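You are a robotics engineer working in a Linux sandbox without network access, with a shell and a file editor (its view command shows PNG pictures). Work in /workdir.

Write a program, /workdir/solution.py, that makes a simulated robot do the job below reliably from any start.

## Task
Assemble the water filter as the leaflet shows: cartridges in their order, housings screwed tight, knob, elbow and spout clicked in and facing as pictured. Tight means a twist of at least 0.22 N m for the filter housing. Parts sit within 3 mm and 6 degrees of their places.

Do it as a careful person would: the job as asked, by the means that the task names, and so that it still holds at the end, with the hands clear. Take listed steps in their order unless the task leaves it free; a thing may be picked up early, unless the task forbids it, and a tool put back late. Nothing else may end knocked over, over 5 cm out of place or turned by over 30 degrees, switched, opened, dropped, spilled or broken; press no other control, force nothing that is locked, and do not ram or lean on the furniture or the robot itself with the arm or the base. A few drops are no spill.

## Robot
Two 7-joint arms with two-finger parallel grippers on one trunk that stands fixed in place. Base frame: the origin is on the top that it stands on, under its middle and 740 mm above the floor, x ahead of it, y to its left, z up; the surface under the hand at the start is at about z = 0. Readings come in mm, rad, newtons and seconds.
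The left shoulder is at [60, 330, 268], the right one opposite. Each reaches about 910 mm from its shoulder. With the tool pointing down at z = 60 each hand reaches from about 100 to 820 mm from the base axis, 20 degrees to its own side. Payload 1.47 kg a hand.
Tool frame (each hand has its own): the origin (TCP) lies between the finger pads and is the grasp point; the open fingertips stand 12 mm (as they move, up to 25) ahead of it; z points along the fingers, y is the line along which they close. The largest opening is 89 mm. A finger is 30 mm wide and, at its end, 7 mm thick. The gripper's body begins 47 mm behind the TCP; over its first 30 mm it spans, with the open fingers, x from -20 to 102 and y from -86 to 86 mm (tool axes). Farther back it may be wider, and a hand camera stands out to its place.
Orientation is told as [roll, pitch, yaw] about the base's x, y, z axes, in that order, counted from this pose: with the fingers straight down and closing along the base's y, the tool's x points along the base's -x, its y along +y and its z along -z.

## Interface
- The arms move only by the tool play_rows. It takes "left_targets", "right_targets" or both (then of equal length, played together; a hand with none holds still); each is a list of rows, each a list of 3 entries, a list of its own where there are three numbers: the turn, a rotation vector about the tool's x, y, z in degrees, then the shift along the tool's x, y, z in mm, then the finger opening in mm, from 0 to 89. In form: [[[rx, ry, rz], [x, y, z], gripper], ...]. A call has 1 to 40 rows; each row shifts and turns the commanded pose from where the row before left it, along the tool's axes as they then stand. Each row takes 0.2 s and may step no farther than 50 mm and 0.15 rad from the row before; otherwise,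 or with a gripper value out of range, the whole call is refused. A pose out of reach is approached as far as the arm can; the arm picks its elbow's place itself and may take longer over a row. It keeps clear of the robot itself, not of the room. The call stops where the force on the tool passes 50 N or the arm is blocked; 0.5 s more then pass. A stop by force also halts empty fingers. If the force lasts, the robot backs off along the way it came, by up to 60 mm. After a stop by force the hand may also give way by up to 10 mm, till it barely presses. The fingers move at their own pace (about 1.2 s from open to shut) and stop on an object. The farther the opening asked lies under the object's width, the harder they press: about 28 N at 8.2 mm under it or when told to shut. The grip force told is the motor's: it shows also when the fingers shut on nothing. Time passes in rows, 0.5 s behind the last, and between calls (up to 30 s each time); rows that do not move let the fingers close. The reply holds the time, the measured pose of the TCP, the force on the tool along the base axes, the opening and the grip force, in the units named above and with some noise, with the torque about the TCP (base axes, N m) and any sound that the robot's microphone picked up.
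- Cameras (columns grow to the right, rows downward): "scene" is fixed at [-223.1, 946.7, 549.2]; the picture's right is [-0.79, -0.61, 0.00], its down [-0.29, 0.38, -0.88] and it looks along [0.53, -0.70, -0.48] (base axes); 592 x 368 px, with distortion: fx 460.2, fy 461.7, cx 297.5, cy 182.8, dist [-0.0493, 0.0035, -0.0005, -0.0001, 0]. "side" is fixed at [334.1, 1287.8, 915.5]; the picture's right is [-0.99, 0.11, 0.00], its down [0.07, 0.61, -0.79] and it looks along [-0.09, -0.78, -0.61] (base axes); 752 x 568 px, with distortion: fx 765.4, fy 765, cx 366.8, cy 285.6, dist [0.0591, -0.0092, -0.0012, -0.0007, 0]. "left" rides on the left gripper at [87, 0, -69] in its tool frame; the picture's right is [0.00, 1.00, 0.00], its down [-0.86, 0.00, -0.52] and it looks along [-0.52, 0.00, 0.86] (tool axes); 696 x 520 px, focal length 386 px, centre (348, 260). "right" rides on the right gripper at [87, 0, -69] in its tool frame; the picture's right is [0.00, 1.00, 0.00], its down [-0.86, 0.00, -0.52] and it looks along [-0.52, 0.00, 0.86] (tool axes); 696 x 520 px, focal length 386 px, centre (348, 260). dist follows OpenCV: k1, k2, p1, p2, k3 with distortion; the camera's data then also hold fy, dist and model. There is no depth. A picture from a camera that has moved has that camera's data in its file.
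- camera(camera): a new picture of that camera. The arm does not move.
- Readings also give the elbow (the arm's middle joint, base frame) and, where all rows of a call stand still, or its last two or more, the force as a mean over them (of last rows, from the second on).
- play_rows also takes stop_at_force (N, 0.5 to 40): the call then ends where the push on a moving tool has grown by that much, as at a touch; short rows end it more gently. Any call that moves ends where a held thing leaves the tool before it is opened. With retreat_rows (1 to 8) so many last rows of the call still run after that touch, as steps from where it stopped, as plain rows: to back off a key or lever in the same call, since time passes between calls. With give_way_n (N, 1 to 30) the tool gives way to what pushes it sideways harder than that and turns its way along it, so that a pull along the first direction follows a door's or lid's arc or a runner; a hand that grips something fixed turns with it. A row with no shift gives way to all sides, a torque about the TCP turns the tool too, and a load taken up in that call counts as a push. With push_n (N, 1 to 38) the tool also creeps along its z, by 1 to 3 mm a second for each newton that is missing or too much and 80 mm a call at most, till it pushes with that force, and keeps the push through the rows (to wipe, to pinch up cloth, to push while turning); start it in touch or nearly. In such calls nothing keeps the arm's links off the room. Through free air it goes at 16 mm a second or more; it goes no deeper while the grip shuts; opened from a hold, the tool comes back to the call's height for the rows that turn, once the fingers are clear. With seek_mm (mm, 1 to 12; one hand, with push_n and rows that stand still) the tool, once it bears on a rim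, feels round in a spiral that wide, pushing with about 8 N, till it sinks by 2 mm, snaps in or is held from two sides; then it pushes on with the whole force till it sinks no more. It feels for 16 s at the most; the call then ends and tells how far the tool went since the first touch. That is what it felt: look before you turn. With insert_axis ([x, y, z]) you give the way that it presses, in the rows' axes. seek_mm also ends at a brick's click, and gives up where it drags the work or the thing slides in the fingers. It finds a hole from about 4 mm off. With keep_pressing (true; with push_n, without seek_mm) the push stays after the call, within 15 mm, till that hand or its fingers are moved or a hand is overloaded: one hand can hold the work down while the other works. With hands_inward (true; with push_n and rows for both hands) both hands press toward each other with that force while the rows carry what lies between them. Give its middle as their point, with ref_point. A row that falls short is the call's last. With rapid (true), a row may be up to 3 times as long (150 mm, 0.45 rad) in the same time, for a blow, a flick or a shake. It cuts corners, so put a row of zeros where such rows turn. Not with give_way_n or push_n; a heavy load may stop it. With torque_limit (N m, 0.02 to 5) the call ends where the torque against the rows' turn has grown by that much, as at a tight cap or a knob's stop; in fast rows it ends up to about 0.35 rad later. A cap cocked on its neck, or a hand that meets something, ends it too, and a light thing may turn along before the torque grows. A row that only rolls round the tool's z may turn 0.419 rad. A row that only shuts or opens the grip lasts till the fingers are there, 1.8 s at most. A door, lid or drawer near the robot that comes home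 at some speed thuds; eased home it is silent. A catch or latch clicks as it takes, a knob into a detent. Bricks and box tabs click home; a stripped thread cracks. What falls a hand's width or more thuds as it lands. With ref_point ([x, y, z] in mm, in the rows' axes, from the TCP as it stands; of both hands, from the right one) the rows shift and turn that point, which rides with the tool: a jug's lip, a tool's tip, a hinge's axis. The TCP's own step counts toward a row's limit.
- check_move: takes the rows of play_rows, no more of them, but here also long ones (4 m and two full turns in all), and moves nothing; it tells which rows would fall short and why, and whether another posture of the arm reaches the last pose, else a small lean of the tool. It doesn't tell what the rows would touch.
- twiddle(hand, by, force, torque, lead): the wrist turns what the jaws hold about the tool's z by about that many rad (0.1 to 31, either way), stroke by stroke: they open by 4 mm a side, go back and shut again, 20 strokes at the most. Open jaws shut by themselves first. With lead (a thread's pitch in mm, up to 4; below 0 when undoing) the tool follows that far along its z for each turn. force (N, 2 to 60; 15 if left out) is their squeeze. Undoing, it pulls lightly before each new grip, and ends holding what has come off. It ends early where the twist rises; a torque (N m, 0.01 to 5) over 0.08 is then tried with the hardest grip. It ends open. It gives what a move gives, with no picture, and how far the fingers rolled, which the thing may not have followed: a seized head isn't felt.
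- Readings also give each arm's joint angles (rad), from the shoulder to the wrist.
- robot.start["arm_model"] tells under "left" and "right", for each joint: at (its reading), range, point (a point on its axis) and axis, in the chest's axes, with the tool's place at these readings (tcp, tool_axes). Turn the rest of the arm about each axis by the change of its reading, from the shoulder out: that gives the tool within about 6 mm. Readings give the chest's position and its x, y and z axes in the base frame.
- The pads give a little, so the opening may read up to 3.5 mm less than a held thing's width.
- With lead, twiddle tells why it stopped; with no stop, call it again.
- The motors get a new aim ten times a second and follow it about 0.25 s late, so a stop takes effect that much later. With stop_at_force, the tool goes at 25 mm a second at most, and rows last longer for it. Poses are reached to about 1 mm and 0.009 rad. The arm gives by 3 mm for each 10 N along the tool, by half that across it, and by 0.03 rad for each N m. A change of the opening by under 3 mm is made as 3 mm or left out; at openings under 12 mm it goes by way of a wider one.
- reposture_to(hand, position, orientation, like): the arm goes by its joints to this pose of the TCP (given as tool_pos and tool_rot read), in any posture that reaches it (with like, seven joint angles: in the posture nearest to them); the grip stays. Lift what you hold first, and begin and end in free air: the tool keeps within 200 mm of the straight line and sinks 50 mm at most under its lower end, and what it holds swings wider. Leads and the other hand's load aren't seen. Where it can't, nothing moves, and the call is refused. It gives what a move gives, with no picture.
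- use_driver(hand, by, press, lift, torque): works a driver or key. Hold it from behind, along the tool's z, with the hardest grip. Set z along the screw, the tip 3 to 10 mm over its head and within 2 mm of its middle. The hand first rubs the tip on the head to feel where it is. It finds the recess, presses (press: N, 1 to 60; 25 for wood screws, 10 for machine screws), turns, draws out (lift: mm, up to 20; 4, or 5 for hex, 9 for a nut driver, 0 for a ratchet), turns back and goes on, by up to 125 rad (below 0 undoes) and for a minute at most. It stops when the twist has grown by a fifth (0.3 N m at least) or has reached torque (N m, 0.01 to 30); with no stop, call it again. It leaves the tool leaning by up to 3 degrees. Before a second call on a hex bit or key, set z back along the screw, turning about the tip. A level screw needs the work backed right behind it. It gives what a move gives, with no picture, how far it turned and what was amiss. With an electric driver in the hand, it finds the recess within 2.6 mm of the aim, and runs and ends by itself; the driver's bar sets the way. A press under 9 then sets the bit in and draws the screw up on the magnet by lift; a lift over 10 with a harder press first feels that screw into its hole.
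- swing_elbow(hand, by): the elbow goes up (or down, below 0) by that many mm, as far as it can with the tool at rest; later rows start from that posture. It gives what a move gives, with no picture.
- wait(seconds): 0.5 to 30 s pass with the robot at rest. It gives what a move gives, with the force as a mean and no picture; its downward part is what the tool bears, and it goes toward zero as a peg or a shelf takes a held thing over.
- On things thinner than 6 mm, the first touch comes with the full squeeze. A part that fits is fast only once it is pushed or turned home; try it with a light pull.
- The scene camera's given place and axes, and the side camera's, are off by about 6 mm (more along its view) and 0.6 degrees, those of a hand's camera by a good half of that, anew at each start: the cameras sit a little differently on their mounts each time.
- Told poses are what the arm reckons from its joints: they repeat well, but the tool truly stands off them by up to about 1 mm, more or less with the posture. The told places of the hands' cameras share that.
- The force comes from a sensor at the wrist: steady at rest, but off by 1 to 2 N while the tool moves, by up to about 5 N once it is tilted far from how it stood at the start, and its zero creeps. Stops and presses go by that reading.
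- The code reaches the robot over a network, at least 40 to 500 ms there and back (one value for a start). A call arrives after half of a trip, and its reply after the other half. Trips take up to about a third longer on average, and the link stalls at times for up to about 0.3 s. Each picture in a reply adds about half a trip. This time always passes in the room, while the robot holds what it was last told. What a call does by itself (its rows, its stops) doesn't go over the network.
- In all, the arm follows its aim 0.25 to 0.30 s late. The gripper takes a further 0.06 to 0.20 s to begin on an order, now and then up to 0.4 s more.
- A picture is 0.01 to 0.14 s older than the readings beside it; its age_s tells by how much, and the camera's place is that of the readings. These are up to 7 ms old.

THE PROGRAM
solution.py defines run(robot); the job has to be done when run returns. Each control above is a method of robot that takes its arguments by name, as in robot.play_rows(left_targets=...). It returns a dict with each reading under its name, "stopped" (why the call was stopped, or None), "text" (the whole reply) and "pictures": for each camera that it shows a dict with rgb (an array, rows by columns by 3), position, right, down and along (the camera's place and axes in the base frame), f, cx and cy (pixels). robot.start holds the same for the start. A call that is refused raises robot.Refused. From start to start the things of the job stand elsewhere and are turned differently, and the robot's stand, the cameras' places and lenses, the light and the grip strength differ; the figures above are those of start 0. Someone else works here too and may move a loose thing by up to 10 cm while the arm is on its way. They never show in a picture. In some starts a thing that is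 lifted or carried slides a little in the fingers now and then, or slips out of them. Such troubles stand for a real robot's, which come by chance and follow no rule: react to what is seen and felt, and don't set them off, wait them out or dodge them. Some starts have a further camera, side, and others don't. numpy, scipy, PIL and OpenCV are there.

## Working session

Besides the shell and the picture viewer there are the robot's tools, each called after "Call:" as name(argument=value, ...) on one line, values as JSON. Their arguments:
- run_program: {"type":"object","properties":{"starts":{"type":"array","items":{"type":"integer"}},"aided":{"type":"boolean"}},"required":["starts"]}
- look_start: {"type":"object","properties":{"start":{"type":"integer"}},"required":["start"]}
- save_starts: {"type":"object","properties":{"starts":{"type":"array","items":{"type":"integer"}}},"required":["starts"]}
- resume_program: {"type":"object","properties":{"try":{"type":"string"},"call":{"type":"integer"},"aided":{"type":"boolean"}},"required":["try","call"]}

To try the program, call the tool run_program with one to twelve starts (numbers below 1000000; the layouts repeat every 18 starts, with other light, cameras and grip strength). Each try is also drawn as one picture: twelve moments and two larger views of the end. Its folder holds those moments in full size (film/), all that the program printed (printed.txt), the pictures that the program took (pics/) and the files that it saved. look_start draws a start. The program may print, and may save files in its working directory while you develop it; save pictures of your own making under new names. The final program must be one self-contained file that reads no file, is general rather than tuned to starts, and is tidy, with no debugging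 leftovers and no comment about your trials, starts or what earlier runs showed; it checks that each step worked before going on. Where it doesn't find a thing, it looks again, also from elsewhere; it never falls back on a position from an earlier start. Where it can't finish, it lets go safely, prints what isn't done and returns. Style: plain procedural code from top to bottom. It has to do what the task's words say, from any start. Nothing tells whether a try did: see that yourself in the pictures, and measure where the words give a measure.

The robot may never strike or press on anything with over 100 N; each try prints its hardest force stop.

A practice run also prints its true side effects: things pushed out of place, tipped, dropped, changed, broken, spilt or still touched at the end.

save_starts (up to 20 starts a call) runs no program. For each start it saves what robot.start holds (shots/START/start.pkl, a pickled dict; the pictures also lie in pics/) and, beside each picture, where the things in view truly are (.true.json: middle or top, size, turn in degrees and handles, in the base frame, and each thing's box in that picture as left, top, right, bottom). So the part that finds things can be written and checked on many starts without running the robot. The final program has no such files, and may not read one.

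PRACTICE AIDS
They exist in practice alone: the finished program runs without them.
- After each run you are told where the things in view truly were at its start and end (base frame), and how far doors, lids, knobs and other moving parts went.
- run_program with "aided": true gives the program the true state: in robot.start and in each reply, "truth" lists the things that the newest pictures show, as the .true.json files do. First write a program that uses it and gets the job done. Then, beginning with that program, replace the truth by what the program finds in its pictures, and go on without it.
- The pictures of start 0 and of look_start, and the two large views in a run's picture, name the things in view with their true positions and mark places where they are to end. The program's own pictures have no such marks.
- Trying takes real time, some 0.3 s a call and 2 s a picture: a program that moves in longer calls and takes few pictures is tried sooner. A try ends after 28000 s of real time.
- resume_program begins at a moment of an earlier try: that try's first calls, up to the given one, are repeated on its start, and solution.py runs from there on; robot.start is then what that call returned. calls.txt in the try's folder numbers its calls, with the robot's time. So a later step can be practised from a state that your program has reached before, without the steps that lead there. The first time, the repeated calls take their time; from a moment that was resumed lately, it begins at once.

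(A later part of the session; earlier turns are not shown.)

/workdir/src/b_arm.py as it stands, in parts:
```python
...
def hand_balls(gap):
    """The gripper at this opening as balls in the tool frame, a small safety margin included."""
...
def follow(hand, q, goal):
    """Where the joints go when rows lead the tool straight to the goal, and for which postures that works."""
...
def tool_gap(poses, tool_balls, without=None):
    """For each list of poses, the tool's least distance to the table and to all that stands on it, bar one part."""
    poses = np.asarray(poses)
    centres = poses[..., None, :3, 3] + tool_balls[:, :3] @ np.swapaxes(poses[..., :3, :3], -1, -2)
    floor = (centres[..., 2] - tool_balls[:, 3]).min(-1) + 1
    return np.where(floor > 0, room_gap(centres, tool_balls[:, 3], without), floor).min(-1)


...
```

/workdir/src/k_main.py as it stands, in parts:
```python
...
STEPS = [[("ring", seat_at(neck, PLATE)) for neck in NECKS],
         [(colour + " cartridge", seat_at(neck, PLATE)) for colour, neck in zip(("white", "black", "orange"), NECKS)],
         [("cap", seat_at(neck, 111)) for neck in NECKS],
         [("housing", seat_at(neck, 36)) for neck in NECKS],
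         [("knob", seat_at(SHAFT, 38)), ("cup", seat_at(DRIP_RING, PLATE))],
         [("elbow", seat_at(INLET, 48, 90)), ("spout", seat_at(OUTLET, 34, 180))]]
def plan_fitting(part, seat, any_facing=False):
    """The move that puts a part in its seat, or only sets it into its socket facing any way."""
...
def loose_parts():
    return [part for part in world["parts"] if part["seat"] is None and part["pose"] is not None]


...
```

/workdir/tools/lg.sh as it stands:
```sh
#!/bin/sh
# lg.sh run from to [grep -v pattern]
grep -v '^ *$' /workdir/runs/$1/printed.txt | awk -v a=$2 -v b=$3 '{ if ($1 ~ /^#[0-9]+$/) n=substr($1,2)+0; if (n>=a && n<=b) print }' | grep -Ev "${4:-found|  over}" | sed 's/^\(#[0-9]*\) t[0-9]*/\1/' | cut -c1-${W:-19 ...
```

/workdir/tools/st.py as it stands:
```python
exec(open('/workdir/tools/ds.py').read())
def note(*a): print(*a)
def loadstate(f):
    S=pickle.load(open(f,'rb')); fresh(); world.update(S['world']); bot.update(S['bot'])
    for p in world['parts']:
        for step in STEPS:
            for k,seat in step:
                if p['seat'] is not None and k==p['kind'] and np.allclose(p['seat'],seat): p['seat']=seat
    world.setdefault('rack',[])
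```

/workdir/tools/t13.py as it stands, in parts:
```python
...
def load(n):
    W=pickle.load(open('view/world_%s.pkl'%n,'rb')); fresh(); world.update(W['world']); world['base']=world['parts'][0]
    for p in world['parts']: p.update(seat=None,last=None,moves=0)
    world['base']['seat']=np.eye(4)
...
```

View /workdir/view/a.png

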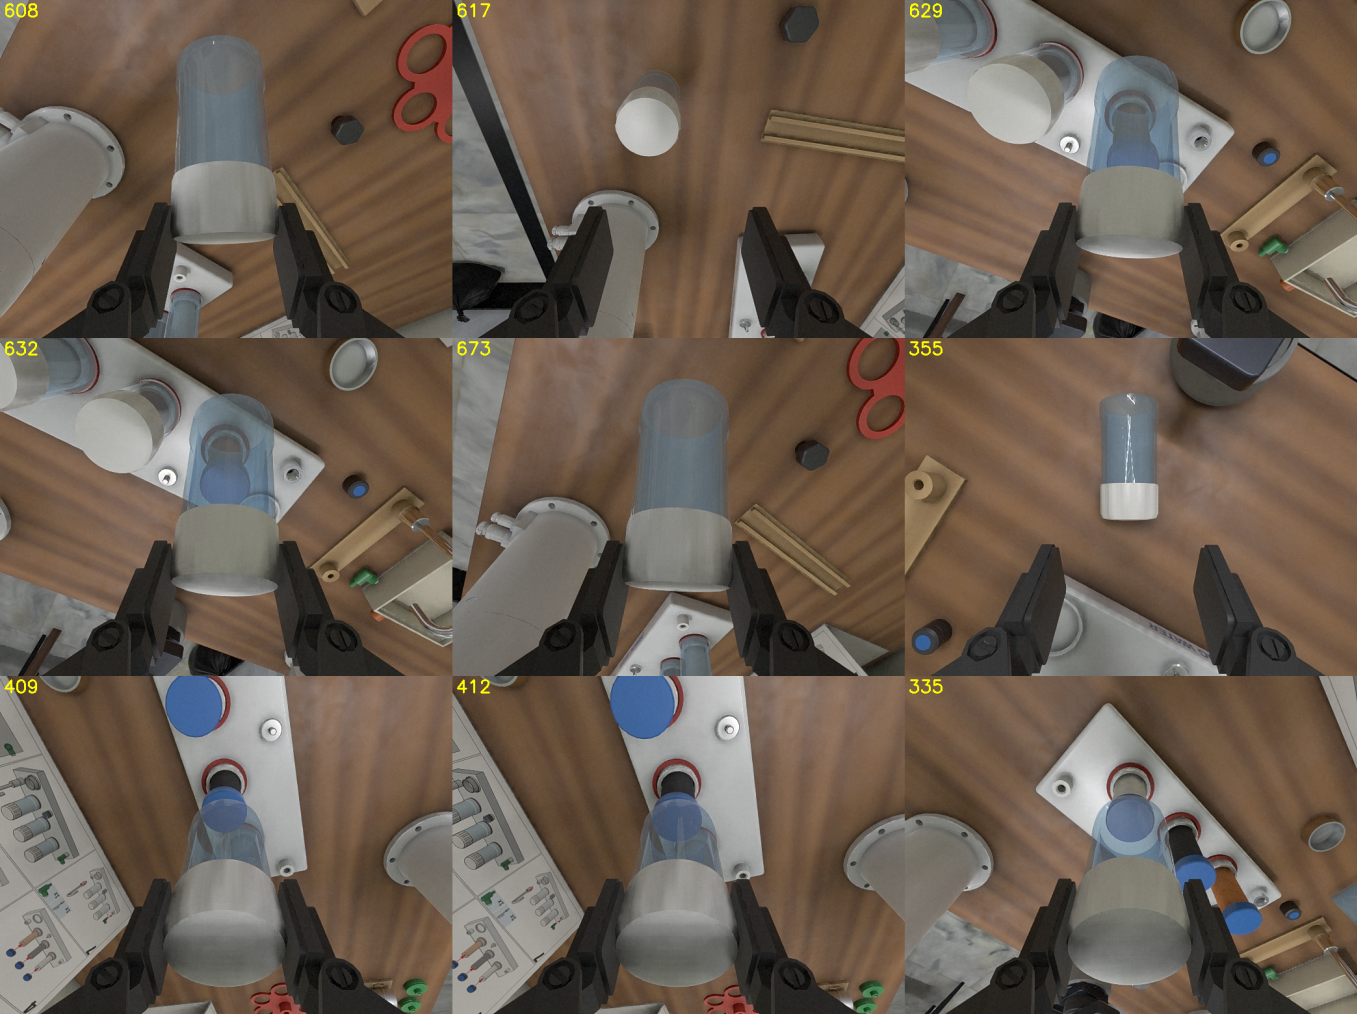

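```bash
cd /workdir && tools/lg.sh 021_start0 637 800 'over|look_again|grip|aim|put down' | head -40; cat > /tmp/t.py <<'EOF'
exec(open('/workdir/tools/st.py').read())
loadstate('runs/021_start0/state_496.pkl')
L=pickle.load(open('runs/021_start0/log.pkl','rb')); V={v['call']:v for v in L['views']}
part=[p for p in loose_parts() if p['kind']=='knob'][0]
plan=plan_fitting(part,STEPS[4][0][1]); way=plan['leave'][2]
print(plan['leave'][1],[w[:3,3] for w in way],way[1][:3,0])
q=V[508]['joints']['left']; print(q,V[508]['tool'][:3,3],V[508]['tool'][:3,0])
print(follow('left',q,way[1]), follow('left',plan['leave'][1],way[1]), tool_gap([way[1]],hand_balls(35.8),part))
EOF
python /tmp/t.py
```

```text
#637 refused [-0.7 -0.5 0.4 2.8 0.4 0.6 2.7] [0.2 -0.0 -0.4 2.7 1.3 -0.7 2.8]
#642 in hand knob 0.87 0.87 [-0.0 -0.0 0.2] [0.0 0.4 -0.0]
#645 in hand knob 0.95 0.95 [0.1 -0.3 0.0] [-0.0 0.1 -0.0]
#649   felt 0 [0.0 0.0 0.0] 2.81 [-0.4 0.6 2.8]
#651   felt 1 [0.7 0.4 0.0] -0.09 [-0.2 0.4 -0.1]
#652   press 17 [200.4 171.6 67.6] [-1.4, 3.2, 16.2] ['chest position: [0.0, 0.0, 267.8]', 'chest axes: [[1.0, 0.0, 0.0001], [0.0, 1.0, 0.0001], [-0.0001, -0.0001, 1.0]]']
#653   press 23 [200.5 172.2 63.2] [0.0, 4.2, 17.2] ['chest axes: [[1.0, 0.0, 0.0001], [0.0, 1.0, 0.0001], [-0.0001, -0.0001, 1.0]]', 'heard: snap']
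#659 seated? knob 0.82 [0.3 0.3 0.0] 9.19 0
the knob is not home
#659 == MOVE knob left seat 10.24 lean 7>6 [204.4 171.7 48.4] -> [204.2 171.5 39.6]
the left hand was stopped: stopped in row 6 (left hand): the held thing left the tool; the commanded pose is now the measured one
the knob slipped out of the left hand
#703 other posture [0.8 0.1 -1.4 1.9 0.5 0.8 -0.9] [0.6 0.0 -1.2 1.9 0.5 0.8 -0.8]
#719 == MOVE cup right seat 5.88 lean 1>6 [367.4 11.3 10.3] -> [216.6 56.7 32.1]
#730 in hand cup 0.88 0.88 [0.2 -0.1 0.2] [0.1 0.0 0.0]
the base is not where it was
#732 other posture [0.6 -0.0 0.4 2.1 0.0 1.1 0.1] [0.7 -0.0 0.3 2.1 -0.0 1.1 0.1]
#733 other posture [0.6 0.1 0.4 2.2 -0.0 0.9 0.1] [0.7 0.1 0.2 2.2 -0.0 0.9 0.1]
#734 in hand cup 0.82 0.82 [-1.0 0.1 -0.4] [0.0 -0.1 -0.0]
Not in place: knob, cup, elbow, spout
#743 END
[ 1.23 -1.02 -0.35  2.85 -0.31  1.3  -2.01] [array([204.59, 172.05, 194.74]), array([204.59, 172.05,  68.64]), array([204.59, 172.05, 188.64])] [-1. -0.  0.]
[ 1.22 -1.02 -0.33  2.85 -0.29  1.29 -2.02] [204.2 171.7 195.1] [-1. -0. -0.]
(array([[ 1.16, -0.71, -0.49,  3.1 , -0.46,  0.74, -2.01]]), array([False])) (array([[ 1.17, -0.71, -0.51,  3.1 , -0.48,  0.75, -1.99]]), array([ True])) 7.296003657497984
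```

```bash
cd /workdir && for s in 15 9; do echo "== $s"; n=$(grep -m1 "MOVE knob" runs/021_start$s/printed.txt | cut -d' ' -f1 | tr -d '#'); tools/lg.sh 021_start$s $n 1000 'over|look_again|grip|aim|put down|refused' | cut -c1-210 | head -48; done
```

```text
== 15
#468 seated? housing 0.66 [-1.8 -0.3 -0.3] 1.06 0
#468 == MOVE knob left seat 7.40 lean 15>15 [406.8 483.9 10.3] -> [246.5 313.5 39.5]
#484 in hand knob 0.72 0.72 [0.1 -0.3 -0.1] [-0.1 0.1 -0.0]
#487 in hand knob 0.72 0.72 [0.3 0.1 0.0] [-0.0 0.0 -0.0]
#491   felt 0 [0.0 0.0 0.0] 0.01 [-0.1 0.6 0.0]
#492   press 17 [241.1 311.3 67.5] [-2.2, 3.0, 16.7] ['chest axes: [[1.0, 0.0, 0.0001], [0.0, 1.0, 0.0002], [-0.0001, -0.0002, 1.0]]', 'heard: snap']
#498 seated? knob 0.61 [-0.2 -0.0 -0.2] 0.70 0
#498 == MOVE cup left seat 4.15 lean 1>0 [402.6 419.4 9.9] -> [251.4 198.3 32.1]
#511 in hand cup 0.83 0.83 [0.6 0.1 -0.0] [-0.1 -0.2 -0.0]
#514 in hand cup 0.79 0.79 [-0.2 -0.1 -0.6] [0.0 -0.1 -0.0]
#518   felt 0 [0.0 0.0 0.0] 1.02 [-0.3 -0.6 1.0]
#524 seated? cup 0.86 [0.0 -0.6 0.4] 1.78 0
#524 == MOVE elbow left socket 11.74 lean 15>75 [548.6 -25.0 8.4] -> [262.4 487.6 49.6]
#542 in hand elbow 0.55 0.64 [-0.1 0.0 0.0] [1.3 1.0 -0.3]
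#545 in hand elbow 0.65 0.65 [0.1 0.2 0.1] [0.1 -0.2 -0.2]
#549   felt 0 [0.0 0.0 0.0] 0.08 [-0.0 -0.2 0.1]
#553 == MOVE elbow left seat 5.62 lean 2>2 [253.3 488.1 56.0] -> [262.1 487.6 49.6]
#564 in hand elbow 0.52 0.77 [-1.3 -0.0 1.6] [-1.4 -0.8 -0.2]
#567 in hand elbow 0.71 0.71 [-0.1 0.4 -0.1] [-0.1 0.1 -0.1]
#571   felt 0 [0.0 0.0 0.0] 9.53 [-0.7 0.3 9.5]
#573   felt 1 [0.7 0.4 0.0] 11.23 [0.2 1.4 11.2]
#575   felt 2 [0.0 0.8 0.0] 10.53 [-0.9 1.3 10.5]
#577   felt 3 [-0.7 0.4 0.0] 10.73 [-1.6 1.3 10.7]
#579   felt 4 [-0.7 -0.4 0.0] 9.83 [-1.3 0.4 9.8]
#581   felt 5 [-0.0 -0.8 0.0] 8.83 [-1.0 -0.4 8.8]
#583   felt 6 [0.7 -0.4 0.0] 10.43 [-0.1 0.5 10.4]
#585   felt 7 [1.4 0.8 0.0] 11.53 [1.1 2.1 11.5]
#587   felt 8 [0.7 1.5 0.0] 11.43 [0.5 2.2 11.4]
#589   felt 9 [-0.3 1.6 0.0] 11.43 [-0.5 3.2 11.4]
#591   felt 10 [-1.2 1.1 0.0] 11.43 [-1.8 2.2 11.4]
#593   felt 11 [-1.6 0.2 0.0] 10.53 [-2.3 0.8 10.5]
#595   felt 12 [-1.4 -0.8 0.0] 8.93 [-1.6 -0.2 8.9]
#597   felt 13 [-0.7 -1.5 0.0] 8.63 [-1.1 -0.4 8.6]
#599   felt 14 [0.3 -1.6 0.0] 10.03 [-0.2 -0.4 10.0]
#601   felt 15 [1.2 -1.1 0.0] 10.93 [1.2 -0.2 10.9]
#603   felt 16 [1.6 -0.2 0.0] 11.63 [0.8 1.1 11.6]
the elbow does not go in
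#606 in hand elbow 0.57 0.57 [0.1 -0.9 0.0] [0.1 -0.2 -0.1]
#610   felt 0 [0.0 0.0 0.0] 8.91 [-0.4 -0.4 8.9]
#612   felt 1 [0.7 0.4 0.0] 8.81 [0.0 -0.3 8.8]
#614   felt 2 [0.0 0.8 0.0] 9.91 [-0.6 0.8 9.9]
#616   felt 3 [-0.7 0.4 0.0] 9.21 [-1.1 -0.4 9.2]
#618   felt 4 [-0.7 -0.4 0.0] 9.71 [-1.5 -0.6 9.7]
#620   felt 5 [-0.0 -0.8 0.0] 4.01 [-0.8 -1.0 4.0]
#622   felt 6 [0.7 -0.4 0.0] -1.49 [-0.3 -0.8 -1.5]
#626 == MOVE elbow left seat 5.14 lean 0>4 [253.2 487.3 54.5] -> [262.3 487.9 49.5]
#637 in hand elbow 0.59 0.66 [-1.6 -0.1 0.2] [0.3 -0.7 -0.8]
#640 in hand elbow 0.73 0.73 [-0.1 0.2 0.0] [0.1 0.0 0.0]
== 9
#430 seated? housing 0.62 [-0.5 -0.4 0.7] 0.62 0
#430 == MOVE knob left seat 2.47 lean 0>0 [379.3 -93.5 10.4] -> [274.4 112.9 39.6]
#441 in hand knob 0.83 0.83 [0.6 -0.2 0.1] [0.0 0.3 0.0]
#444 in hand knob 0.79 0.79 [0.2 0.2 0.0] [0.0 0.1 0.0]
#448   felt 0 [0.0 0.0 0.0] -0.15 [0.8 0.0 -0.1]
#449   press 17 [275.5 113.1 67.3] [-4.8, 5.1, 16.2] ['chest axes: [[1.0, 0.0, 0.0002], [0.0, 1.0, 0.0001], [-0.0002, -0.0001, 1.0]]', 'heard: snap']
#455 seated? knob 0.61 [0.3 -0.2 0.1] 0.53 0
#455 == MOVE cup left seat 2.25 lean 0>0 [469.3 18.2 9.9] -> [292.8 -1.0 32.0]
#466 in hand cup 0.82 0.82 [-0.3 0.1 -0.2] [0.0 0.2 0.0]
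#469 in hand cup 0.81 0.81 [0.3 -0.1 -0.4] [0.1 0.1 -0.0]
#473   felt 0 [0.0 0.0 0.0] 0.98 [0.2 -0.2 1.0]
#479 seated? cup 0.90 [0.4 0.0 0.6] 1.78 0
#479 == MOVE elbow right table 20.03 lean 15>15 [268.9 -235.8 8.6] -> [125.1 -122.8 8.5]
#493 in hand elbow 0.73 0.89 [-0.9 0.4 0.3] [0.0 4.0 0.4]
#500 == MOVE elbow left socket 12.81 lean 15>75 [132.1 -131.7 8.9] -> [275.0 288.7 49.6]
#515 in hand elbow 0.66 0.74 [-0.7 -0.1 1.5] [1.6 0.3 0.6]
#518 in hand elbow 0.79 0.79 [-0.3 0.4 -0.0] [0.1 0.0 0.1]
#522   felt 0 [0.0 0.0 0.0] -0.77 [-0.1 -0.2 -0.8]
#526 == MOVE elbow right seat 5.88 lean 2>2 [270.8 295.3 56.0] -> [275.6 287.8 49.6]
#539 in hand elbow 0.50 0.65 [-2.1 0.1 1.6] [0.1 -0.2 -0.0]
#542 in hand elbow 0.67 0.67 [0.0 -0.4 0.0] [-0.0 0.0 -0.3]
#546   felt 0 [0.0 0.0 0.0] 11.44 [0.8 0.4 11.4]
#548   felt 1 [0.7 0.4 0.0] 11.24 [1.0 0.5 11.2]
#550   felt 2 [0.0 0.8 0.0] 11.54 [0.5 1.1 11.5]
#552   felt 3 [-0.7 0.4 0.0] 11.14 [-0.2 1.0 11.1]
#554   felt 4 [-0.7 -0.4 0.0] 11.34 [-0.6 -0.2 11.3]
#556   felt 5 [-0.0 -0.8 0.0] 11.44 [0.3 -0.3 11.4]
#558   felt 6 [0.7 -0.4 0.0] 11.44 [1.7 0.3 11.4]
#560   felt 7 [1.4 0.8 0.0] 11.14 [1.6 1.1 11.1]
#562   felt 8 [0.7 1.5 0.0] 11.24 [1.7 2.2 11.2]
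#564   felt 9 [-0.3 1.6 0.0] 11.44 [0.5 1.9 11.4]
#566   felt 10 [-1.2 1.1 0.0] 11.34 [-0.6 1.5 11.3]
#568   felt 11 [-1.6 0.2 0.0] 11.44 [-0.9 0.8 11.4]
#570   felt 12 [-1.4 -0.8 0.0] 11.34 [-1.2 -0.2 11.3]
#572   felt 13 [-0.7 -1.5 0.0] 11.04 [-0.2 -1.0 11.0]
#574   felt 14 [0.3 -1.6 0.0] 10.84 [1.1 -1.4 10.8]
#576   felt 15 [1.2 -1.1 0.0] 11.34 [2.2 -0.4 11.3]
#578   felt 16 [1.6 -0.2 0.0] 10.84 [2.6 0.8 10.8]
the elbow does not go in
#581 in hand elbow 0.48 0.70 [0.6 -0.0 -1.4] [0.4 -4.0 -1.5]
#585   felt 0 [0.0 0.0 0.0] 8.48 [0.5 0.3 8.5]
#587   felt 1 [0.7 0.4 0.0] 9.48 [1.1 -0.0 9.5]
#589   felt 2 [0.0 0.8 0.0] 8.88 [0.5 0.3 8.9]
#591   felt 3 [-0.7 0.4 0.0] 8.48 [0.3 0.2 8.5]
#593   felt 4 [-0.7 -0.4 0.0] -1.42 [0.3 -0.2 -1.4]
#597 == MOVE elbow right seat 5.59 lean 0>4 [271.1 295.1 54.6] -> [274.2 290.3 49.4]
#608 in hand elbow 0.68 0.68 [-1.0 0.0 -0.1] [0.0 0.0 -0.2]
#611 in hand elbow 0.63 0.63 [-0.2 -0.2 0.1] [-0.0 0.1 -0.2]
```

```bash
cd /workdir && wc -l src/* && cat src/a_head* src/b_arm*
```

```text
   61 src/a_head.py
  255 src/b_arm.py
  178 src/c_move.py
   61 src/d_look.py
  159 src/e_fit.py
   91 src/f_parts.py
  249 src/g_find.py
  151 src/h_survey.py
  152 src/i_plan.py
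  240 src/j_work.py
  200 src/k_main.py
 1797 total
"""Assembles the water filter as its leaflet shows. Lengths are in mm, angles in degrees (joints in rad)."""
import warnings
from itertools import islice, product

import cv2
import numpy as np
from scipy import ndimage
from scipy.spatial.transform import Rotation

cv2.setNumThreads(1)
warnings.filterwarnings("ignore", "Gimbal lock")
HANDS = ("left", "right")
X, Y, Z = np.eye(3)
bot = {}      # the robot, its last readings, the commanded poses, the cameras' mounts, what each hand holds
world = {}    # the base, the parts and everything else that has been seen on the table


class Trouble(Exception):
    """A step did not work out and has to be begun again from a fresh look."""


# ---------------------------------------------------------------- poses

def pose(turn=None, place=(0, 0, 0)):
    T = np.eye(4)
    T[:3, :3] = np.eye(3) if turn is None else turn
    T[:3, 3] = place
    return T


def spin(axis, degrees):
    return Rotation.from_rotvec(np.radians(degrees) * np.asarray(axis, float)).as_matrix()


def inverse(T):
    return pose(T[:3, :3].T, -T[:3, :3].T @ T[:3, 3])


def apply(T, points):
    return np.asarray(points, float) @ T[:3, :3].T + T[:3, 3]


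def shifted(T, by):
    return pose(T[:3, :3], T[:3, 3] + by)


def unit(v):
    return v / np.maximum(np.linalg.norm(v, axis=-1, keepdims=True), 1e-9)


def heading(v):
    return np.degrees(np.arctan2(v[1], v[0]))


FINGERS_DOWN = np.diag([-1.0, 1, -1])


def tool_turn(yaw, pitch=0):
    return spin(Z, yaw) @ spin(Y, pitch) @ FINGERS_DOWN


# ---------------------------------------------------------------- the arms

UPPER_ARM, FOREARM, WRIST = np.array([[52.5, 0, 293], [-77.5, 0, 342.5], [-76, 0, 246.7]])
TOOL_FLIP = np.diag([-1.0, -1, 1])
JOINT_SIGN = {"left": np.array([-1, 1, -1, 1, -1, 1, -1.0]), "right": np.ones(7)}
SIDE = {"left": 1, "right": -1}
JOINT_LOW = np.array([-3.054, -1.5, -3.054, -0.052, -3.054, -1.658, -3.054])
JOINT_HIGH = np.array([3.054, 2.059, 3.054, 3.159, 3.054, 3.106, 3.054])
PARKED = np.array([-0.55, -0.7, 0, 1.8, 0, 2.04, 0])
# Balls that cover the left arm's links (link, x, y, z, radius); the right arm is its mirror image.
LINK_BALLS = np.array([
    [0, 0, 0, -220, 47], [0, 0, 0, -165, 47], [0, 0, 0, -110, 47], [0, 0, 0, -55, 47], [0, 0, 0, 0, 52],
    [0, 0, -45, 0, 52], [1, 0, -90, 0, 50], [1, 0, -90, 55, 48], [1, 0, -90, 110, 50], [1, 0, -45, 110, 50],
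    [1, 0, 0, 110, 52], [1, 0, 0, 165, 47], [2, 0, 0, 215, 48], [2, 25, -20, 255, 48], [2, 52, -20, 293, 48],
    [2, 52, 25, 293, 48], [3, 0, 75, 0, 46], [3, -38, 70, 45, 46], [3, -77, 50, 90, 46], [3, -77, 0, 90, 48],
    [3, -77, 0, 140, 45], [4, 0, 0, -155, 45], [4, 0, 25, -115, 42], [4, 0, 60, -80, 40], [4, 0, 62, -40, 40],
    [4, 0, 58, 0, 44], [5, 0, -10, 0, 48], [5, -38, 0, -5, 46], [5, -76, 0, -10, 48], [5, -76, 0, 40, 45]], float)
LINK_OF_BALL = LINK_BALLS[:, 0].astype(int)
# Balls that cover the gripper's body and its camera (x, y, z, radius in the tool frame).
BODY_BALLS = np.array([
    [0, 0, -165, 42], [0, 42, -165, 16], [0, -42, -165, 16], [0, 16, -132, 40], [0, -16, -132, 40],
    [0, 22, -100, 34], [0, -22, -100, 34], [0, 31, -68, 24], [0, 0, -68, 24], [0, -31, -68, 24],
    [-40, 0, -108, 26], [87, 0, -78, 24], [58, 0, -98, 14]], float)


def fingertip(gap):
    """How far the fingertips stand ahead of the tool's origin."""
    return float(np.interp(gap, [0, 8, 17, 30, 40, 52, 70, 89], [24.6, 25.3, 25.4, 25.1, 24.4, 22.9, 19, 12.3]))


def hand_balls(gap):
    """The gripper at this opening as balls in the tool frame, a small safety margin included."""
    pad = [[x, y, 2, 2] for x in (-15, -7.5, 0, 7.5, 15) for y in (0, 6.5)]
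    pad += [[x, y, back, 2.5] for back in (11, 25, 40) for x, y in ((-15, 3), (15, 3), (-8, 13), (8, 13), (0, 0))]
    links = [[x, y, back, 15] for x in (-6, 6) for y, back in ((8, 50), (24, 60), (38, 73))]
    one = np.array(pad + links) * [1, 1, -1, 1] + [0, gap / 2, fingertip(gap), 0]
    return np.vstack([BODY_BALLS + [0, 0, 0, 4], one, one * [1, -1, 1, 1]])


def axis_turns(angle, about):
    i, j = ((0, 1), (2, 0))[about == "y"]
    M = np.zeros(np.shape(angle) + (3, 3))
    M[..., 3 - i - j, 3 - i - j] = 1
    M[..., i, i] = M[..., j, j] = np.cos(angle)
    M[..., j, i] = np.sin(angle)
    M[..., i, j] = -np.sin(angle)
    return M


def link_frames(hand, q):
    """Axes and origins of the six links and the tool, for each row of joint angles."""
    q = np.atleast_2d(q) * JOINT_SIGN[hand]
    turns = [axis_turns(q[:, 0], "z")]
    for k in range(1, 7):
        turns.append(turns[-1] @ axis_turns(q[:, k], "zy"[k % 2]))
    shoulder = np.broadcast_to(bot["shoulder"][hand], (len(q), 3))
    elbow = shoulder + turns[2] @ UPPER_ARM
    wrist = elbow + turns[3] @ FOREARM
    origins = [shoulder, shoulder, shoulder, elbow, wrist, wrist, wrist + turns[5] @ WRIST]
    return np.stack(turns[:6] + [turns[6] @ TOOL_FLIP], 1), np.stack(origins, 1)


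def tool_at(hand, q):
    turns, origins = link_frames(hand, q)
    return pose(turns[0, 6], origins[0, 6])


def arm_balls(hand, q, tool_balls):
    """Centres (posture, ball, xyz) and radii of the balls round the links and then those that ride on the tool."""
    turns, origins = link_frames(hand, q)
    local = LINK_BALLS[:, 1:4] * [1, SIDE[hand], 1]
    links = origins[:, LINK_OF_BALL] + np.einsum("nbij,bj->nbi", turns[:, LINK_OF_BALL], local)
    tool = origins[:, 6:] + tool_balls[:, :3] @ turns[:, 6].transpose(0, 2, 1)
    return np.concatenate([links, tool], 1), np.r_[LINK_BALLS[:, 4], tool_balls[:, 3]]


def postures(hand, T):
    """Joint angles that reach this tool pose, in closed form for a sweep of the last joint."""
    q7 = np.radians(np.arange(-165, 166, 5.0))
    R6 = T[:3, :3] @ TOOL_FLIP @ axis_turns(-q7, "z")
    span = T[:3, 3] - R6 @ WRIST - bot["shoulder"][hand]
    a, b = np.linalg.norm(UPPER_ARM), np.linalg.norm(FOREARM)
    bend = ((span ** 2).sum(1) - a * a - b * b) / (2 * a * b)
    q4 = np.arctan2(*UPPER_ARM[::2]) - np.arctan2(*FOREARM[::2]) + np.arccos(np.clip(bend, -1, 1))
    in4 = axis_turns(-q4, "y") @ UPPER_ARM + FOREARM
    in6 = np.einsum("nji,nj->ni", R6, span)
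    rest = in4[:, 0] ** 2 - in6[:, 1] ** 2
    found = []
    for wrist_side in (1, -1):
        x = wrist_side * np.sqrt(np.maximum(rest, 0))
        q6 = np.arctan2(x, in4[:, 2]) - np.arctan2(in6[:, 0], in6[:, 2])
        q5 = np.arctan2(0, in4[:, 0]) - np.arctan2(in6[:, 1], x)
        M = R6 @ axis_turns(-q6, "y") @ axis_turns(-q5, "z") @ axis_turns(-q4, "y")
        for s in (1, -1):
            q = np.c_[np.arctan2(s * M[:, 1, 2], s * M[:, 0, 2]), s * np.arccos(np.clip(M[:, 2, 2], -1, 1)),
                      np.arctan2(s * M[:, 2, 1], -s * M[:, 2, 0]), q4, q5, q6, q7]
            q = ((q + np.pi) % (2 * np.pi) - np.pi) * JOINT_SIGN[hand]
            found.append(q[(abs(bend) < 0.985) & (rest > 0) & (joint_room(q) > 0.06)])
    return np.vstack(found)


def joint_room(q):
    return np.minimum(q - JOINT_LOW, JOINT_HIGH - q).min(-1)


def follow(hand, q, goal):
    """Where the joints go when rows lead the tool straight to the goal, and for which postures that works."""
    q = np.array(np.atleast_2d(q))
    fine = np.ones(len(q), bool)
    for share in (1 / 3, 1 / 2, 1, 1, 1):
        turns, origins = link_frames(hand, q)
        axes = np.stack([turns[:, k, :, 2 - k % 2] for k in range(7)], 1) * JOINT_SIGN[hand][:, None]
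        J = np.concatenate([np.cross(axes, origins[:, 6:] - origins), 200 * axes], 2).transpose(0, 2, 1)
        twist = Rotation.from_matrix(goal[..., :3, :3] @ turns[:, 6].transpose(0, 2, 1)).as_rotvec()
        error = np.c_[goal[..., :3, 3] - origins[:, 6], 200 * twist]
        pull = np.linalg.solve(J @ J.transpose(0, 2, 1) + 25 * np.eye(6), share * error[..., None])
        step = (J.transpose(0, 2, 1) @ pull)[..., 0]
        q += step
        fine &= (joint_room(q) > 0.04) & (abs(step).max(1) < 0.6)
    return q, fine & (abs(error).max(1) < 1)


# ---------------------------------------------------------------- solids and free space

MAP_CORNER, MAP_SHAPE, FIELD_CELL = np.array([-200, -1000]), (130, 270, 42), 8.0
CRUISE_HEIGHT = 110


def rod(a, b, radius, paint=None, bore=0):
    """A cylinder or tube from a to b, as (pose, half sizes, bore, paint). A block has None for its bore."""
    a, b = np.array(a, float), np.array(b, float)
    z = unit(b - a)
    x = unit(np.cross(Y if abs(z[1]) < 0.9 else X, z))
    half = np.array([radius, radius, np.linalg.norm(b - a) / 2])
    return pose(np.c_[x, np.cross(z, x), z], (a + b) / 2), half, bore, paint


def post(bottom, top, radius, paint=None, bore=0, at=(0, 0)):
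    return rod([*at, bottom], [*at, top], radius, paint, bore)


def block(low, high, paint=None):
    low, high = np.array(low, float), np.array(high, float)
    return pose(None, (low + high) / 2), (high - low) / 2, None, paint


def placed(solids, T):
    return [(T @ own, *rest) for own, *rest in solids]


def distance_to(points, solids, limit=60.0):
    """Signed distance from each point to the nearest solid, up to the limit."""
    nearest = np.full(len(points), limit)
    low, high = points.min(0) - limit, points.max(0) + limit
    for T, half, bore, _ in solids:
        extent = abs(T[:3, :3]) @ half
        if (T[:3, 3] + extent < low).any() or (T[:3, 3] - extent > high).any():
            continue
        local = abs((points - T[:3, 3]) @ T[:3, :3])
        over = local - half
        if bore is not None:
            radius = np.hypot(local[:, 0], local[:, 1])
            over = np.c_[np.maximum(radius - half[0], bore - radius if bore else -np.inf), over[:, 2]]
        gap = np.sqrt((np.maximum(over, 0) ** 2).sum(1)) + np.minimum(over.max(1), 0)
        np.minimum(nearest, gap, out=nearest)
    return nearest


def stand_solids():
    """The robot's mast and the feet of its arms."""
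    solids = [post(0, 48, 54), post(0, 85, 30), block([-115, -30, 80], [84, 30, 104]),
              rod([-20, 0, 100], [-180, 0, 1000], 30)]
    for x, y, _ in bot["shoulder"].values():
        solids += [post(0, 14, 64, at=(x, y)), post(0, 190, 46, at=(x, y)), block([x - 90, y - 30, 0], [x, y + 30, 65])]
    return solids


def room_gap(centres, radii, without=None):
    """For each set of balls, its least distance to the table and to all that stands on it, bar one part."""
    points = centres.reshape(-1, 3)
    solids = world["fixed"] + [s for part in world["parts"] if part is not without for s in solids_of(part)]
    gap = np.minimum(distance_to(points, solids, 90.0), clutter_distance(points))
    gap = np.minimum(gap, np.minimum(points[:, :2] - world["walls"][0], world["walls"][1] - points[:, :2]).min(1))
    return (gap.reshape(centres.shape[:-1]) - radii).min(-1)


def clutter_distance(points):
    cells = (points - [*MAP_CORNER, 0]) / FIELD_CELL - 0.5
    gap = ndimage.map_coordinates(world["field"], cells.T, order=1, mode="nearest")
    return gap + np.maximum(0, points[:, 2] - FIELD_CELL * world["field"].shape[2])


def ball_gap(centres, radii, others, other_radii):
    square = (centres ** 2).sum(-1)[..., None] + (others ** 2).sum(-1)[..., None, :] - 2 * centres @ np.swapaxes(others, -1, -2)
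    return (np.sqrt(np.maximum(square, 0)) - radii[:, None] - other_radii).min((-1, -2))


def other_hand(hand):
    return HANDS[1 - HANDS.index(hand)]


def arm_gap(hand, q, tool_balls, other_q, without=None):
    """Spare room of the arm in each posture: from itself, from the other arm and, for its links, from the room."""
    centres, radii = arm_balls(hand, q, tool_balls)
    link = np.r_[LINK_OF_BALL, np.full(len(tool_balls), 6)]
    others, other_radii = arm_balls(other_hand(hand), other_q, hand_balls(89)[::2])
    gap = ball_gap(centres[:, link > 0], radii[link > 0], others[0], other_radii) - 15
    for far, near, margin in ((link == 6, link <= 2, 20), ((link == 4) | (link == 5), link <= 1, 6),
                              (link == 6, (link == 3) | (np.arange(len(link)) == 21), 0), (link == 3, link == 0, 0)):
        gap = np.minimum(gap, ball_gap(centres[:, far], radii[far], centres[:, near], radii[near]) - margin)
    moving = (link >= 2) & (link <= 5)
    floor = (centres[:, moving, 2] - radii[moving]).min(1)
    return np.minimum(gap, np.minimum(room_gap(centres[:, moving], radii[moving], without), floor) - 15)


def tool_gap(poses, tool_balls, without=None):
    """For each list of poses, the tool's least distance to the table and to all that stands on it, bar one part."""
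    poses = np.asarray(poses)
    centres = poses[..., None, :3, 3] + tool_balls[:, :3] @ np.swapaxes(poses[..., :3, :3], -1, -2)
    floor = (centres[..., 2] - tool_balls[:, 3]).min(-1) + 1
    return np.where(floor > 0, room_gap(centres, tool_balls[:, 3], without), floor).min(-1)


def reach(hand, ways, tool_balls, without=None):
    """Which of these lists of poses rows can lead the tool through best, as (cost, first joints, number), or None."""
    ways = np.array(ways)
    between = ways[:, 1:].copy()
    between[..., 3] = (ways[:, 1:, :, 3] + ways[:, :-1, :, 3]) / 2
    spare = tool_gap(np.concatenate([ways, between], 1), tool_balls, without)
    found = [(k, postures(hand, ways[k, 0])) for k in np.flatnonzero(spare > 0)]
    if not sum(len(q) for _, q in found):
        return None
    number, q = np.concatenate([np.full(len(q), k) for k, q in found]), np.vstack([q for _, q in found])
    awkward = (0.6 * q[:, 2] ** 2 + 0.3 * q[:, 4] ** 2 + 0.2 * q[:, 0] ** 2 + 6 * np.maximum(0, 0.35 - joint_room(q))
               + 2 * np.maximum(0, 0.35 - abs(q[:, 5])) + 2 * np.maximum(0, 1.4 - q[:, 3])
               + np.maximum(0, 420 - link_frames(hand, q)[1][:, 3, 2]) / 150)
    tight = np.maximum(0, 14 - spare) / 5 + world["chance"].uniform(0, world["unrest"], len(ways))
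    costs = awkward + 0.05 * ((q - joints(hand)) ** 2).sum(1) + tight[number]
    best = None
    for batch in np.array_split(np.argsort(costs), len(q) // 60 + 1)[:12]:
        if best and costs[batch[0]] > best[0] - 0.3:
            break
        gap = arm_gap(hand, q[batch], tool_balls[:len(BODY_BALLS)], PARKED, without)
        batch, gap = batch[gap > 0], gap[gap > 0]
        now, cost = q[batch], costs[batch]
        for step in range(1, ways.shape[1] if len(batch) else 0):
            now, fine = follow(hand, now, ways[number[batch], step])
            gap = np.minimum(gap, arm_gap(hand, now, tool_balls[:len(BODY_BALLS)], PARKED, without))
            cost = np.where(fine & (gap > 0), cost + 3 * np.maximum(0, 0.25 - joint_room(now)), np.inf)
        cost = cost + np.maximum(0, 25 - gap) / 10
        if cost.min(initial=np.inf) < (best[0] if best else np.inf):
            best = cost.min(), q[batch[cost.argmin()]], number[batch[cost.argmin()]]
    return best
```

```bash
cd /workdir && cat src/c_move* src/d_look*
```

```text
# ---------------------------------------------------------------- moving

def joints(hand):
    return np.array(bot["reading"][hand + "_joint angles"])


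def tool_pose(hand):
    reading = bot["reading"]
    return pose(Rotation.from_euler("xyz", reading[hand + "_tool_rot"]).as_matrix() @ FINGERS_DOWN,
                reading[hand + "_tool_pos"])


def opening(hand):
    return bot["reading"][hand + "_finger_gap"]


def heard(*sounds):
    return any(sound in line for line in bot["reading"]["text"].split("\n") if line.startswith("heard") for sound in sounds)


def play(hand, rows, **options):
    """Plays (turn, shift) rows at the present opening. Tells whether they ran to their end."""
    rows = [[[float(v) for v in turn], [float(v) for v in shift], float(bot["grip"][hand])] for turn, shift in rows]
    for first in range(0, len(rows), 40):
        bot["reading"] = bot["robot"].play_rows(**{hand + "_targets": rows[first:first + 40]}, **options)
        if bot["reading"]["stopped"] or "out of reach" in bot["reading"]["text"]:
            return False
    return True


def still(count=1):
    return [(np.zeros(3), np.zeros(3))] * count


def straight_rows(start, goal, step):
    turn = Rotation.from_matrix(start[:3, :3].T @ goal[:3, :3]).as_rotvec()
    shift = start[:3, :3].T @ (goal[:3, 3] - start[:3, 3])
    count = int(max(1, np.ceil(np.linalg.norm(shift) / step), np.ceil(np.linalg.norm(turn) / 0.12)))
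    return [(np.degrees(turn / count), Rotation.from_rotvec(-turn * k / count).apply(shift / count)) for k in range(count)]


def move(hand, goal, step=30, touch=None):
    """Moves straight to the goal. With touch (N), ends at that push and tells whether it came."""
    start = bot["aim"][hand]
    rows = straight_rows(start, goal, step)
    if play(hand, rows, stop_at_force=touch) if touch else play(hand, rows + still()):
        bot["aim"][hand] = goal
        return False
    reason = bot["reading"]["stopped"] or "out of reach"
    bot["aim"][hand] = tool_pose(hand)
    if not touch or "as much as was asked" not in reason:
        raise Trouble(f"the {hand} hand was stopped: {reason}")
    along = unit(goal[:3, 3] - start[:3, 3])
    bot["aim"][hand] = shifted(pose(goal[:3, :3], start[:3, 3]), along * (along @ (tool_pose(hand) - start)[:3, 3]))
    return True


def nudge(hand, by, step=30, touch=None):
    return move(hand, shifted(bot["aim"][hand], by), step, touch)


def set_grip(hand, gap):
    if gap != bot["grip"][hand]:
        bot["grip"][hand] = gap
        play(hand, still())


def riding_balls(hand):
    """The gripper and what it holds."""
    balls = hand_balls(opening(hand))
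    part = bot["held"][hand]
    return balls if part is None else np.vstack([balls, load_balls(part["kind"], part["in_hand"])])


def posture_gaps(hand, q, balls):
    """For each posture, the spare room of the arm and that of the tool, and the tool's height."""
    centres, radii = arm_balls(hand, q, balls)
    centres, radii = centres[:, len(LINK_BALLS):], radii[len(LINK_BALLS):]
    return np.c_[arm_gap(hand, q, balls, joints(other_hand(hand)), bot["held"][hand]),
                 room_gap(centres, radii, bot["held"][hand]), (centres[..., 2] - radii).min(1)]


def route_to(hand, goal_q):
    """A clear way to a posture, as the postures between which the joints go straight; None if none is found."""
    ends, balls, chance = np.array([joints(hand), goal_q]), riding_balls(hand), world["chance"]
    end_gaps, end_places = posture_gaps(hand, ends, balls), link_frames(hand, ends)[1][:, 6]

    def clear_up_to(a, b):
        """How far from a toward b there is room to spare. Near the ends, no more room is asked for than there is."""
        q = np.linspace(a, b, 3 + int(abs(b - a).max() / 0.04))
        away = np.linalg.norm(link_frames(hand, q)[1][:, 6:] - end_places, axis=2)
        needed = (end_gaps - 3 + np.maximum(away - 40, 0)[..., None] * [0.03, 0.08, 0.15]).min(1)
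        fine = (posture_gaps(hand, q, balls) > np.minimum(needed, [8, 30, CRUISE_HEIGHT + 10])).all(1)
        return b if fine.all() else q[max(fine.argmin() - 2, 0)]

    def grow(tree, aim):
        """Adds to a list of ways one that goes on from the nearest of them toward the aim, and gives it."""
        way = min(tree, key=lambda way: ((way[-1] - aim) ** 2 * [3, 3, 2, 2, 1, 1, 0.3]).sum())
        reached = clear_up_to(way[-1], aim)
        if reached is aim or abs(reached - way[-1]).max() > 0.05:
            tree.append(way + [reached])
            return tree[-1]
        return way

    trees = [[[q]] for q in ends]
    for turn in range(700):
        side = turn % 2
        if turn == 0:
            aim = goal_q
        elif turn < 7:
            aim = follow(hand, ends[side], shifted(tool_at(hand, ends[side]), 60 * ((turn + 1) // 2) * Z))[0][0]
        else:
            aim = ends[side] + chance.uniform() ** 2 * (ends[1 - side] - ends[side]) + chance.normal(size=7) * chance.uniform(0.1, 0.9)
        if turn and (joint_room(aim) < 0.1 or link_frames(hand, aim)[1][0, 4:, 0].min() < -200):
            continue
        ways = [grow(trees[side], aim)]
        ways.append(grow(trees[1 - side], ways[0][-1]))
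        if ways[0][-1] is ways[1][-1]:
            stops, route = ways[side] + ways[1 - side][-2::-1], []
            while len(stops) > 1:
                stops = stops[next(k for k in range(len(stops) - 1, 0, -1) if k == 1 or clear_up_to(stops[0], stops[k]) is stops[k]):]
                route.append(stops[0])
            return route
    return None


def swing(hand, q, goal=None, halvings=2):
    """Goes straight by the joints to this posture, in halves where the tool strays far from a line or the robot refuses.

    Tells whether it got there.
    """
    start = joints(hand)
    places = link_frames(hand, np.linspace(start, q, 9))[1][:, 6]
    stray = np.linalg.norm(places - np.linspace(places[0], places[-1], 9), axis=1).max()
    if stray > 130 or places[:, 2].min() < min(places[0, 2], places[-1, 2]) - 35:
        return swing(hand, (start + q) / 2) and swing(hand, q, goal)
    goal = tool_at(hand, q) if goal is None else goal
    angles = Rotation.from_matrix(goal[:3, :3] @ FINGERS_DOWN).as_euler("xyz")
    try:
        bot["reading"] = bot["robot"].reposture_to(hand=hand, position=goal[:3, 3].tolist(), orientation=angles.tolist(),
                                                   like=q.tolist())
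    except bot["robot"].Refused:
        note("refused", start, q)
        return halvings > 0 and swing(hand, (start + q) / 2, None, halvings - 1) and swing(hand, q, goal, halvings - 1)
    bot["aim"][hand] = goal
    if bot["reading"]["stopped"]:
        bot["aim"][hand] = tool_pose(hand)
        raise Trouble(f"the {hand} arm was stopped: {bot['reading']['stopped']}")
    if abs(joints(hand) - q).max() > 0.15: note("other posture", q, joints(hand))
    return abs(joints(hand) - q).max() < 0.4


def travel(hand, q, goal=None):
    """Brings the arm to a posture by a clear way. Tells whether it got there."""
    for attempt in range(4):
        route = route_to(hand, q)
        if route is None:
            return False
        if all(swing(hand, via) for via in route[:-1]) and swing(hand, q, goal):
            return True
    return False


def is_parked(hand):
    return abs(joints(hand) - PARKED).max() < 0.15


def park(hand):
    return is_parked(hand) or travel(hand, PARKED)


def bring(hand, q, goal):
    """Parks the other arm and brings this one to the goal."""
    if not park(other_hand(hand)) and not (park(hand) and park(other_hand(hand))):
        raise Trouble("the arms are in each other's way")
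    return travel(hand, q, goal)


# ---------------------------------------------------------------- looking

CAMERA = pose(Rotation.from_matrix([[0, -0.855, -0.5185], [1, 0, 0], [0, -0.5185, 0.855]]).as_matrix(), [87, 0, -69])


def snap(hand):
    """Takes a picture with a hand's camera and notes how the robot stood."""
    picture = bot["robot"].camera(camera=hand)["pictures"][hand]
    axes = Rotation.from_matrix(np.c_[picture["right"], picture["down"], picture["along"]]).as_matrix()
    return {"hand": hand, "rgb": np.asarray(picture["rgb"]), "told": pose(axes, picture["position"]), "f": picture["f"],
            "centre": np.array([picture["cx"], picture["cy"]]) - 0.5, "tool": tool_pose(hand),
            "joints": {h: joints(h) for h in HANDS}, "gap": opening(hand)}


def look_from(eyes, target, hands=HANDS, rolls=range(0, 360, 45)):
    """Looks at the target from the first of these places that an empty hand can reach. Gives the view or None."""
    for eye in eyes:
        along = unit(np.asarray(target, float) - eye)
        right = unit(np.cross(X, along))
        goals = [pose(np.c_[right, np.cross(along, right), along] @ spin(Z, roll), eye) @ inverse(CAMERA) for roll in rolls]
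        options = []
        for hand in [h for h in hands if bot["held"][h] is None]:
            found = reach(hand, [[goal] for goal in goals], hand_balls(89))
            if found:
                options.append((found[0] + (not is_parked(other_hand(hand))), hand, found[1], goals[found[2]]))
        for _, hand, q, goal in sorted(options, key=lambda option: option[0]):
            if bring(hand, q, goal):
                set_grip(hand, 89)
                play(hand, still())
                return snap(hand)
    return None


def set_heights(heights):
    """Turns a map of heights into the distance from each cell of the space over the table to what stands there."""
    levels = (np.arange(MAP_SHAPE[2]) + 0.5) * FIELD_CELL
    filled = levels < heights[..., None] + FIELD_CELL / 2 * (heights[..., None] > 0)
    world["heights"] = heights
    world["field"] = (ndimage.distance_transform_edt(~filled) * FIELD_CELL - FIELD_CELL / 2).astype(np.float32)


def map_cells():
    return np.stack(np.meshgrid(*(np.arange(n) + 0.5 for n in MAP_SHAPE[:2]), indexing="ij"), -1) * FIELD_CELL + MAP_CORNER


def unknown_heights():
    x = map_cells()[..., 0]
    return np.select([x < -120, x < 450], [0, 210], 280)


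def begin(robot):
    start = robot.start
    bot.update(robot=robot, reading=start, held={h: None for h in HANDS}, grip={h: 89 for h in HANDS},
               mount={h: np.eye(4) for h in HANDS}, cast={},
               shoulder={h: np.add(start["arm_model"][h]["point"][1], start["chest position"]) for h in HANDS})
    bot["aim"] = {h: tool_pose(h) for h in HANDS}
    world.update(parts=[], templates={}, chance=np.random.default_rng(0), unrest=0, middle=0,
                 fixed=stand_solids(), walls=np.array([[-400.0, -560], [680, 560]]))
    set_heights(unknown_heights())
```

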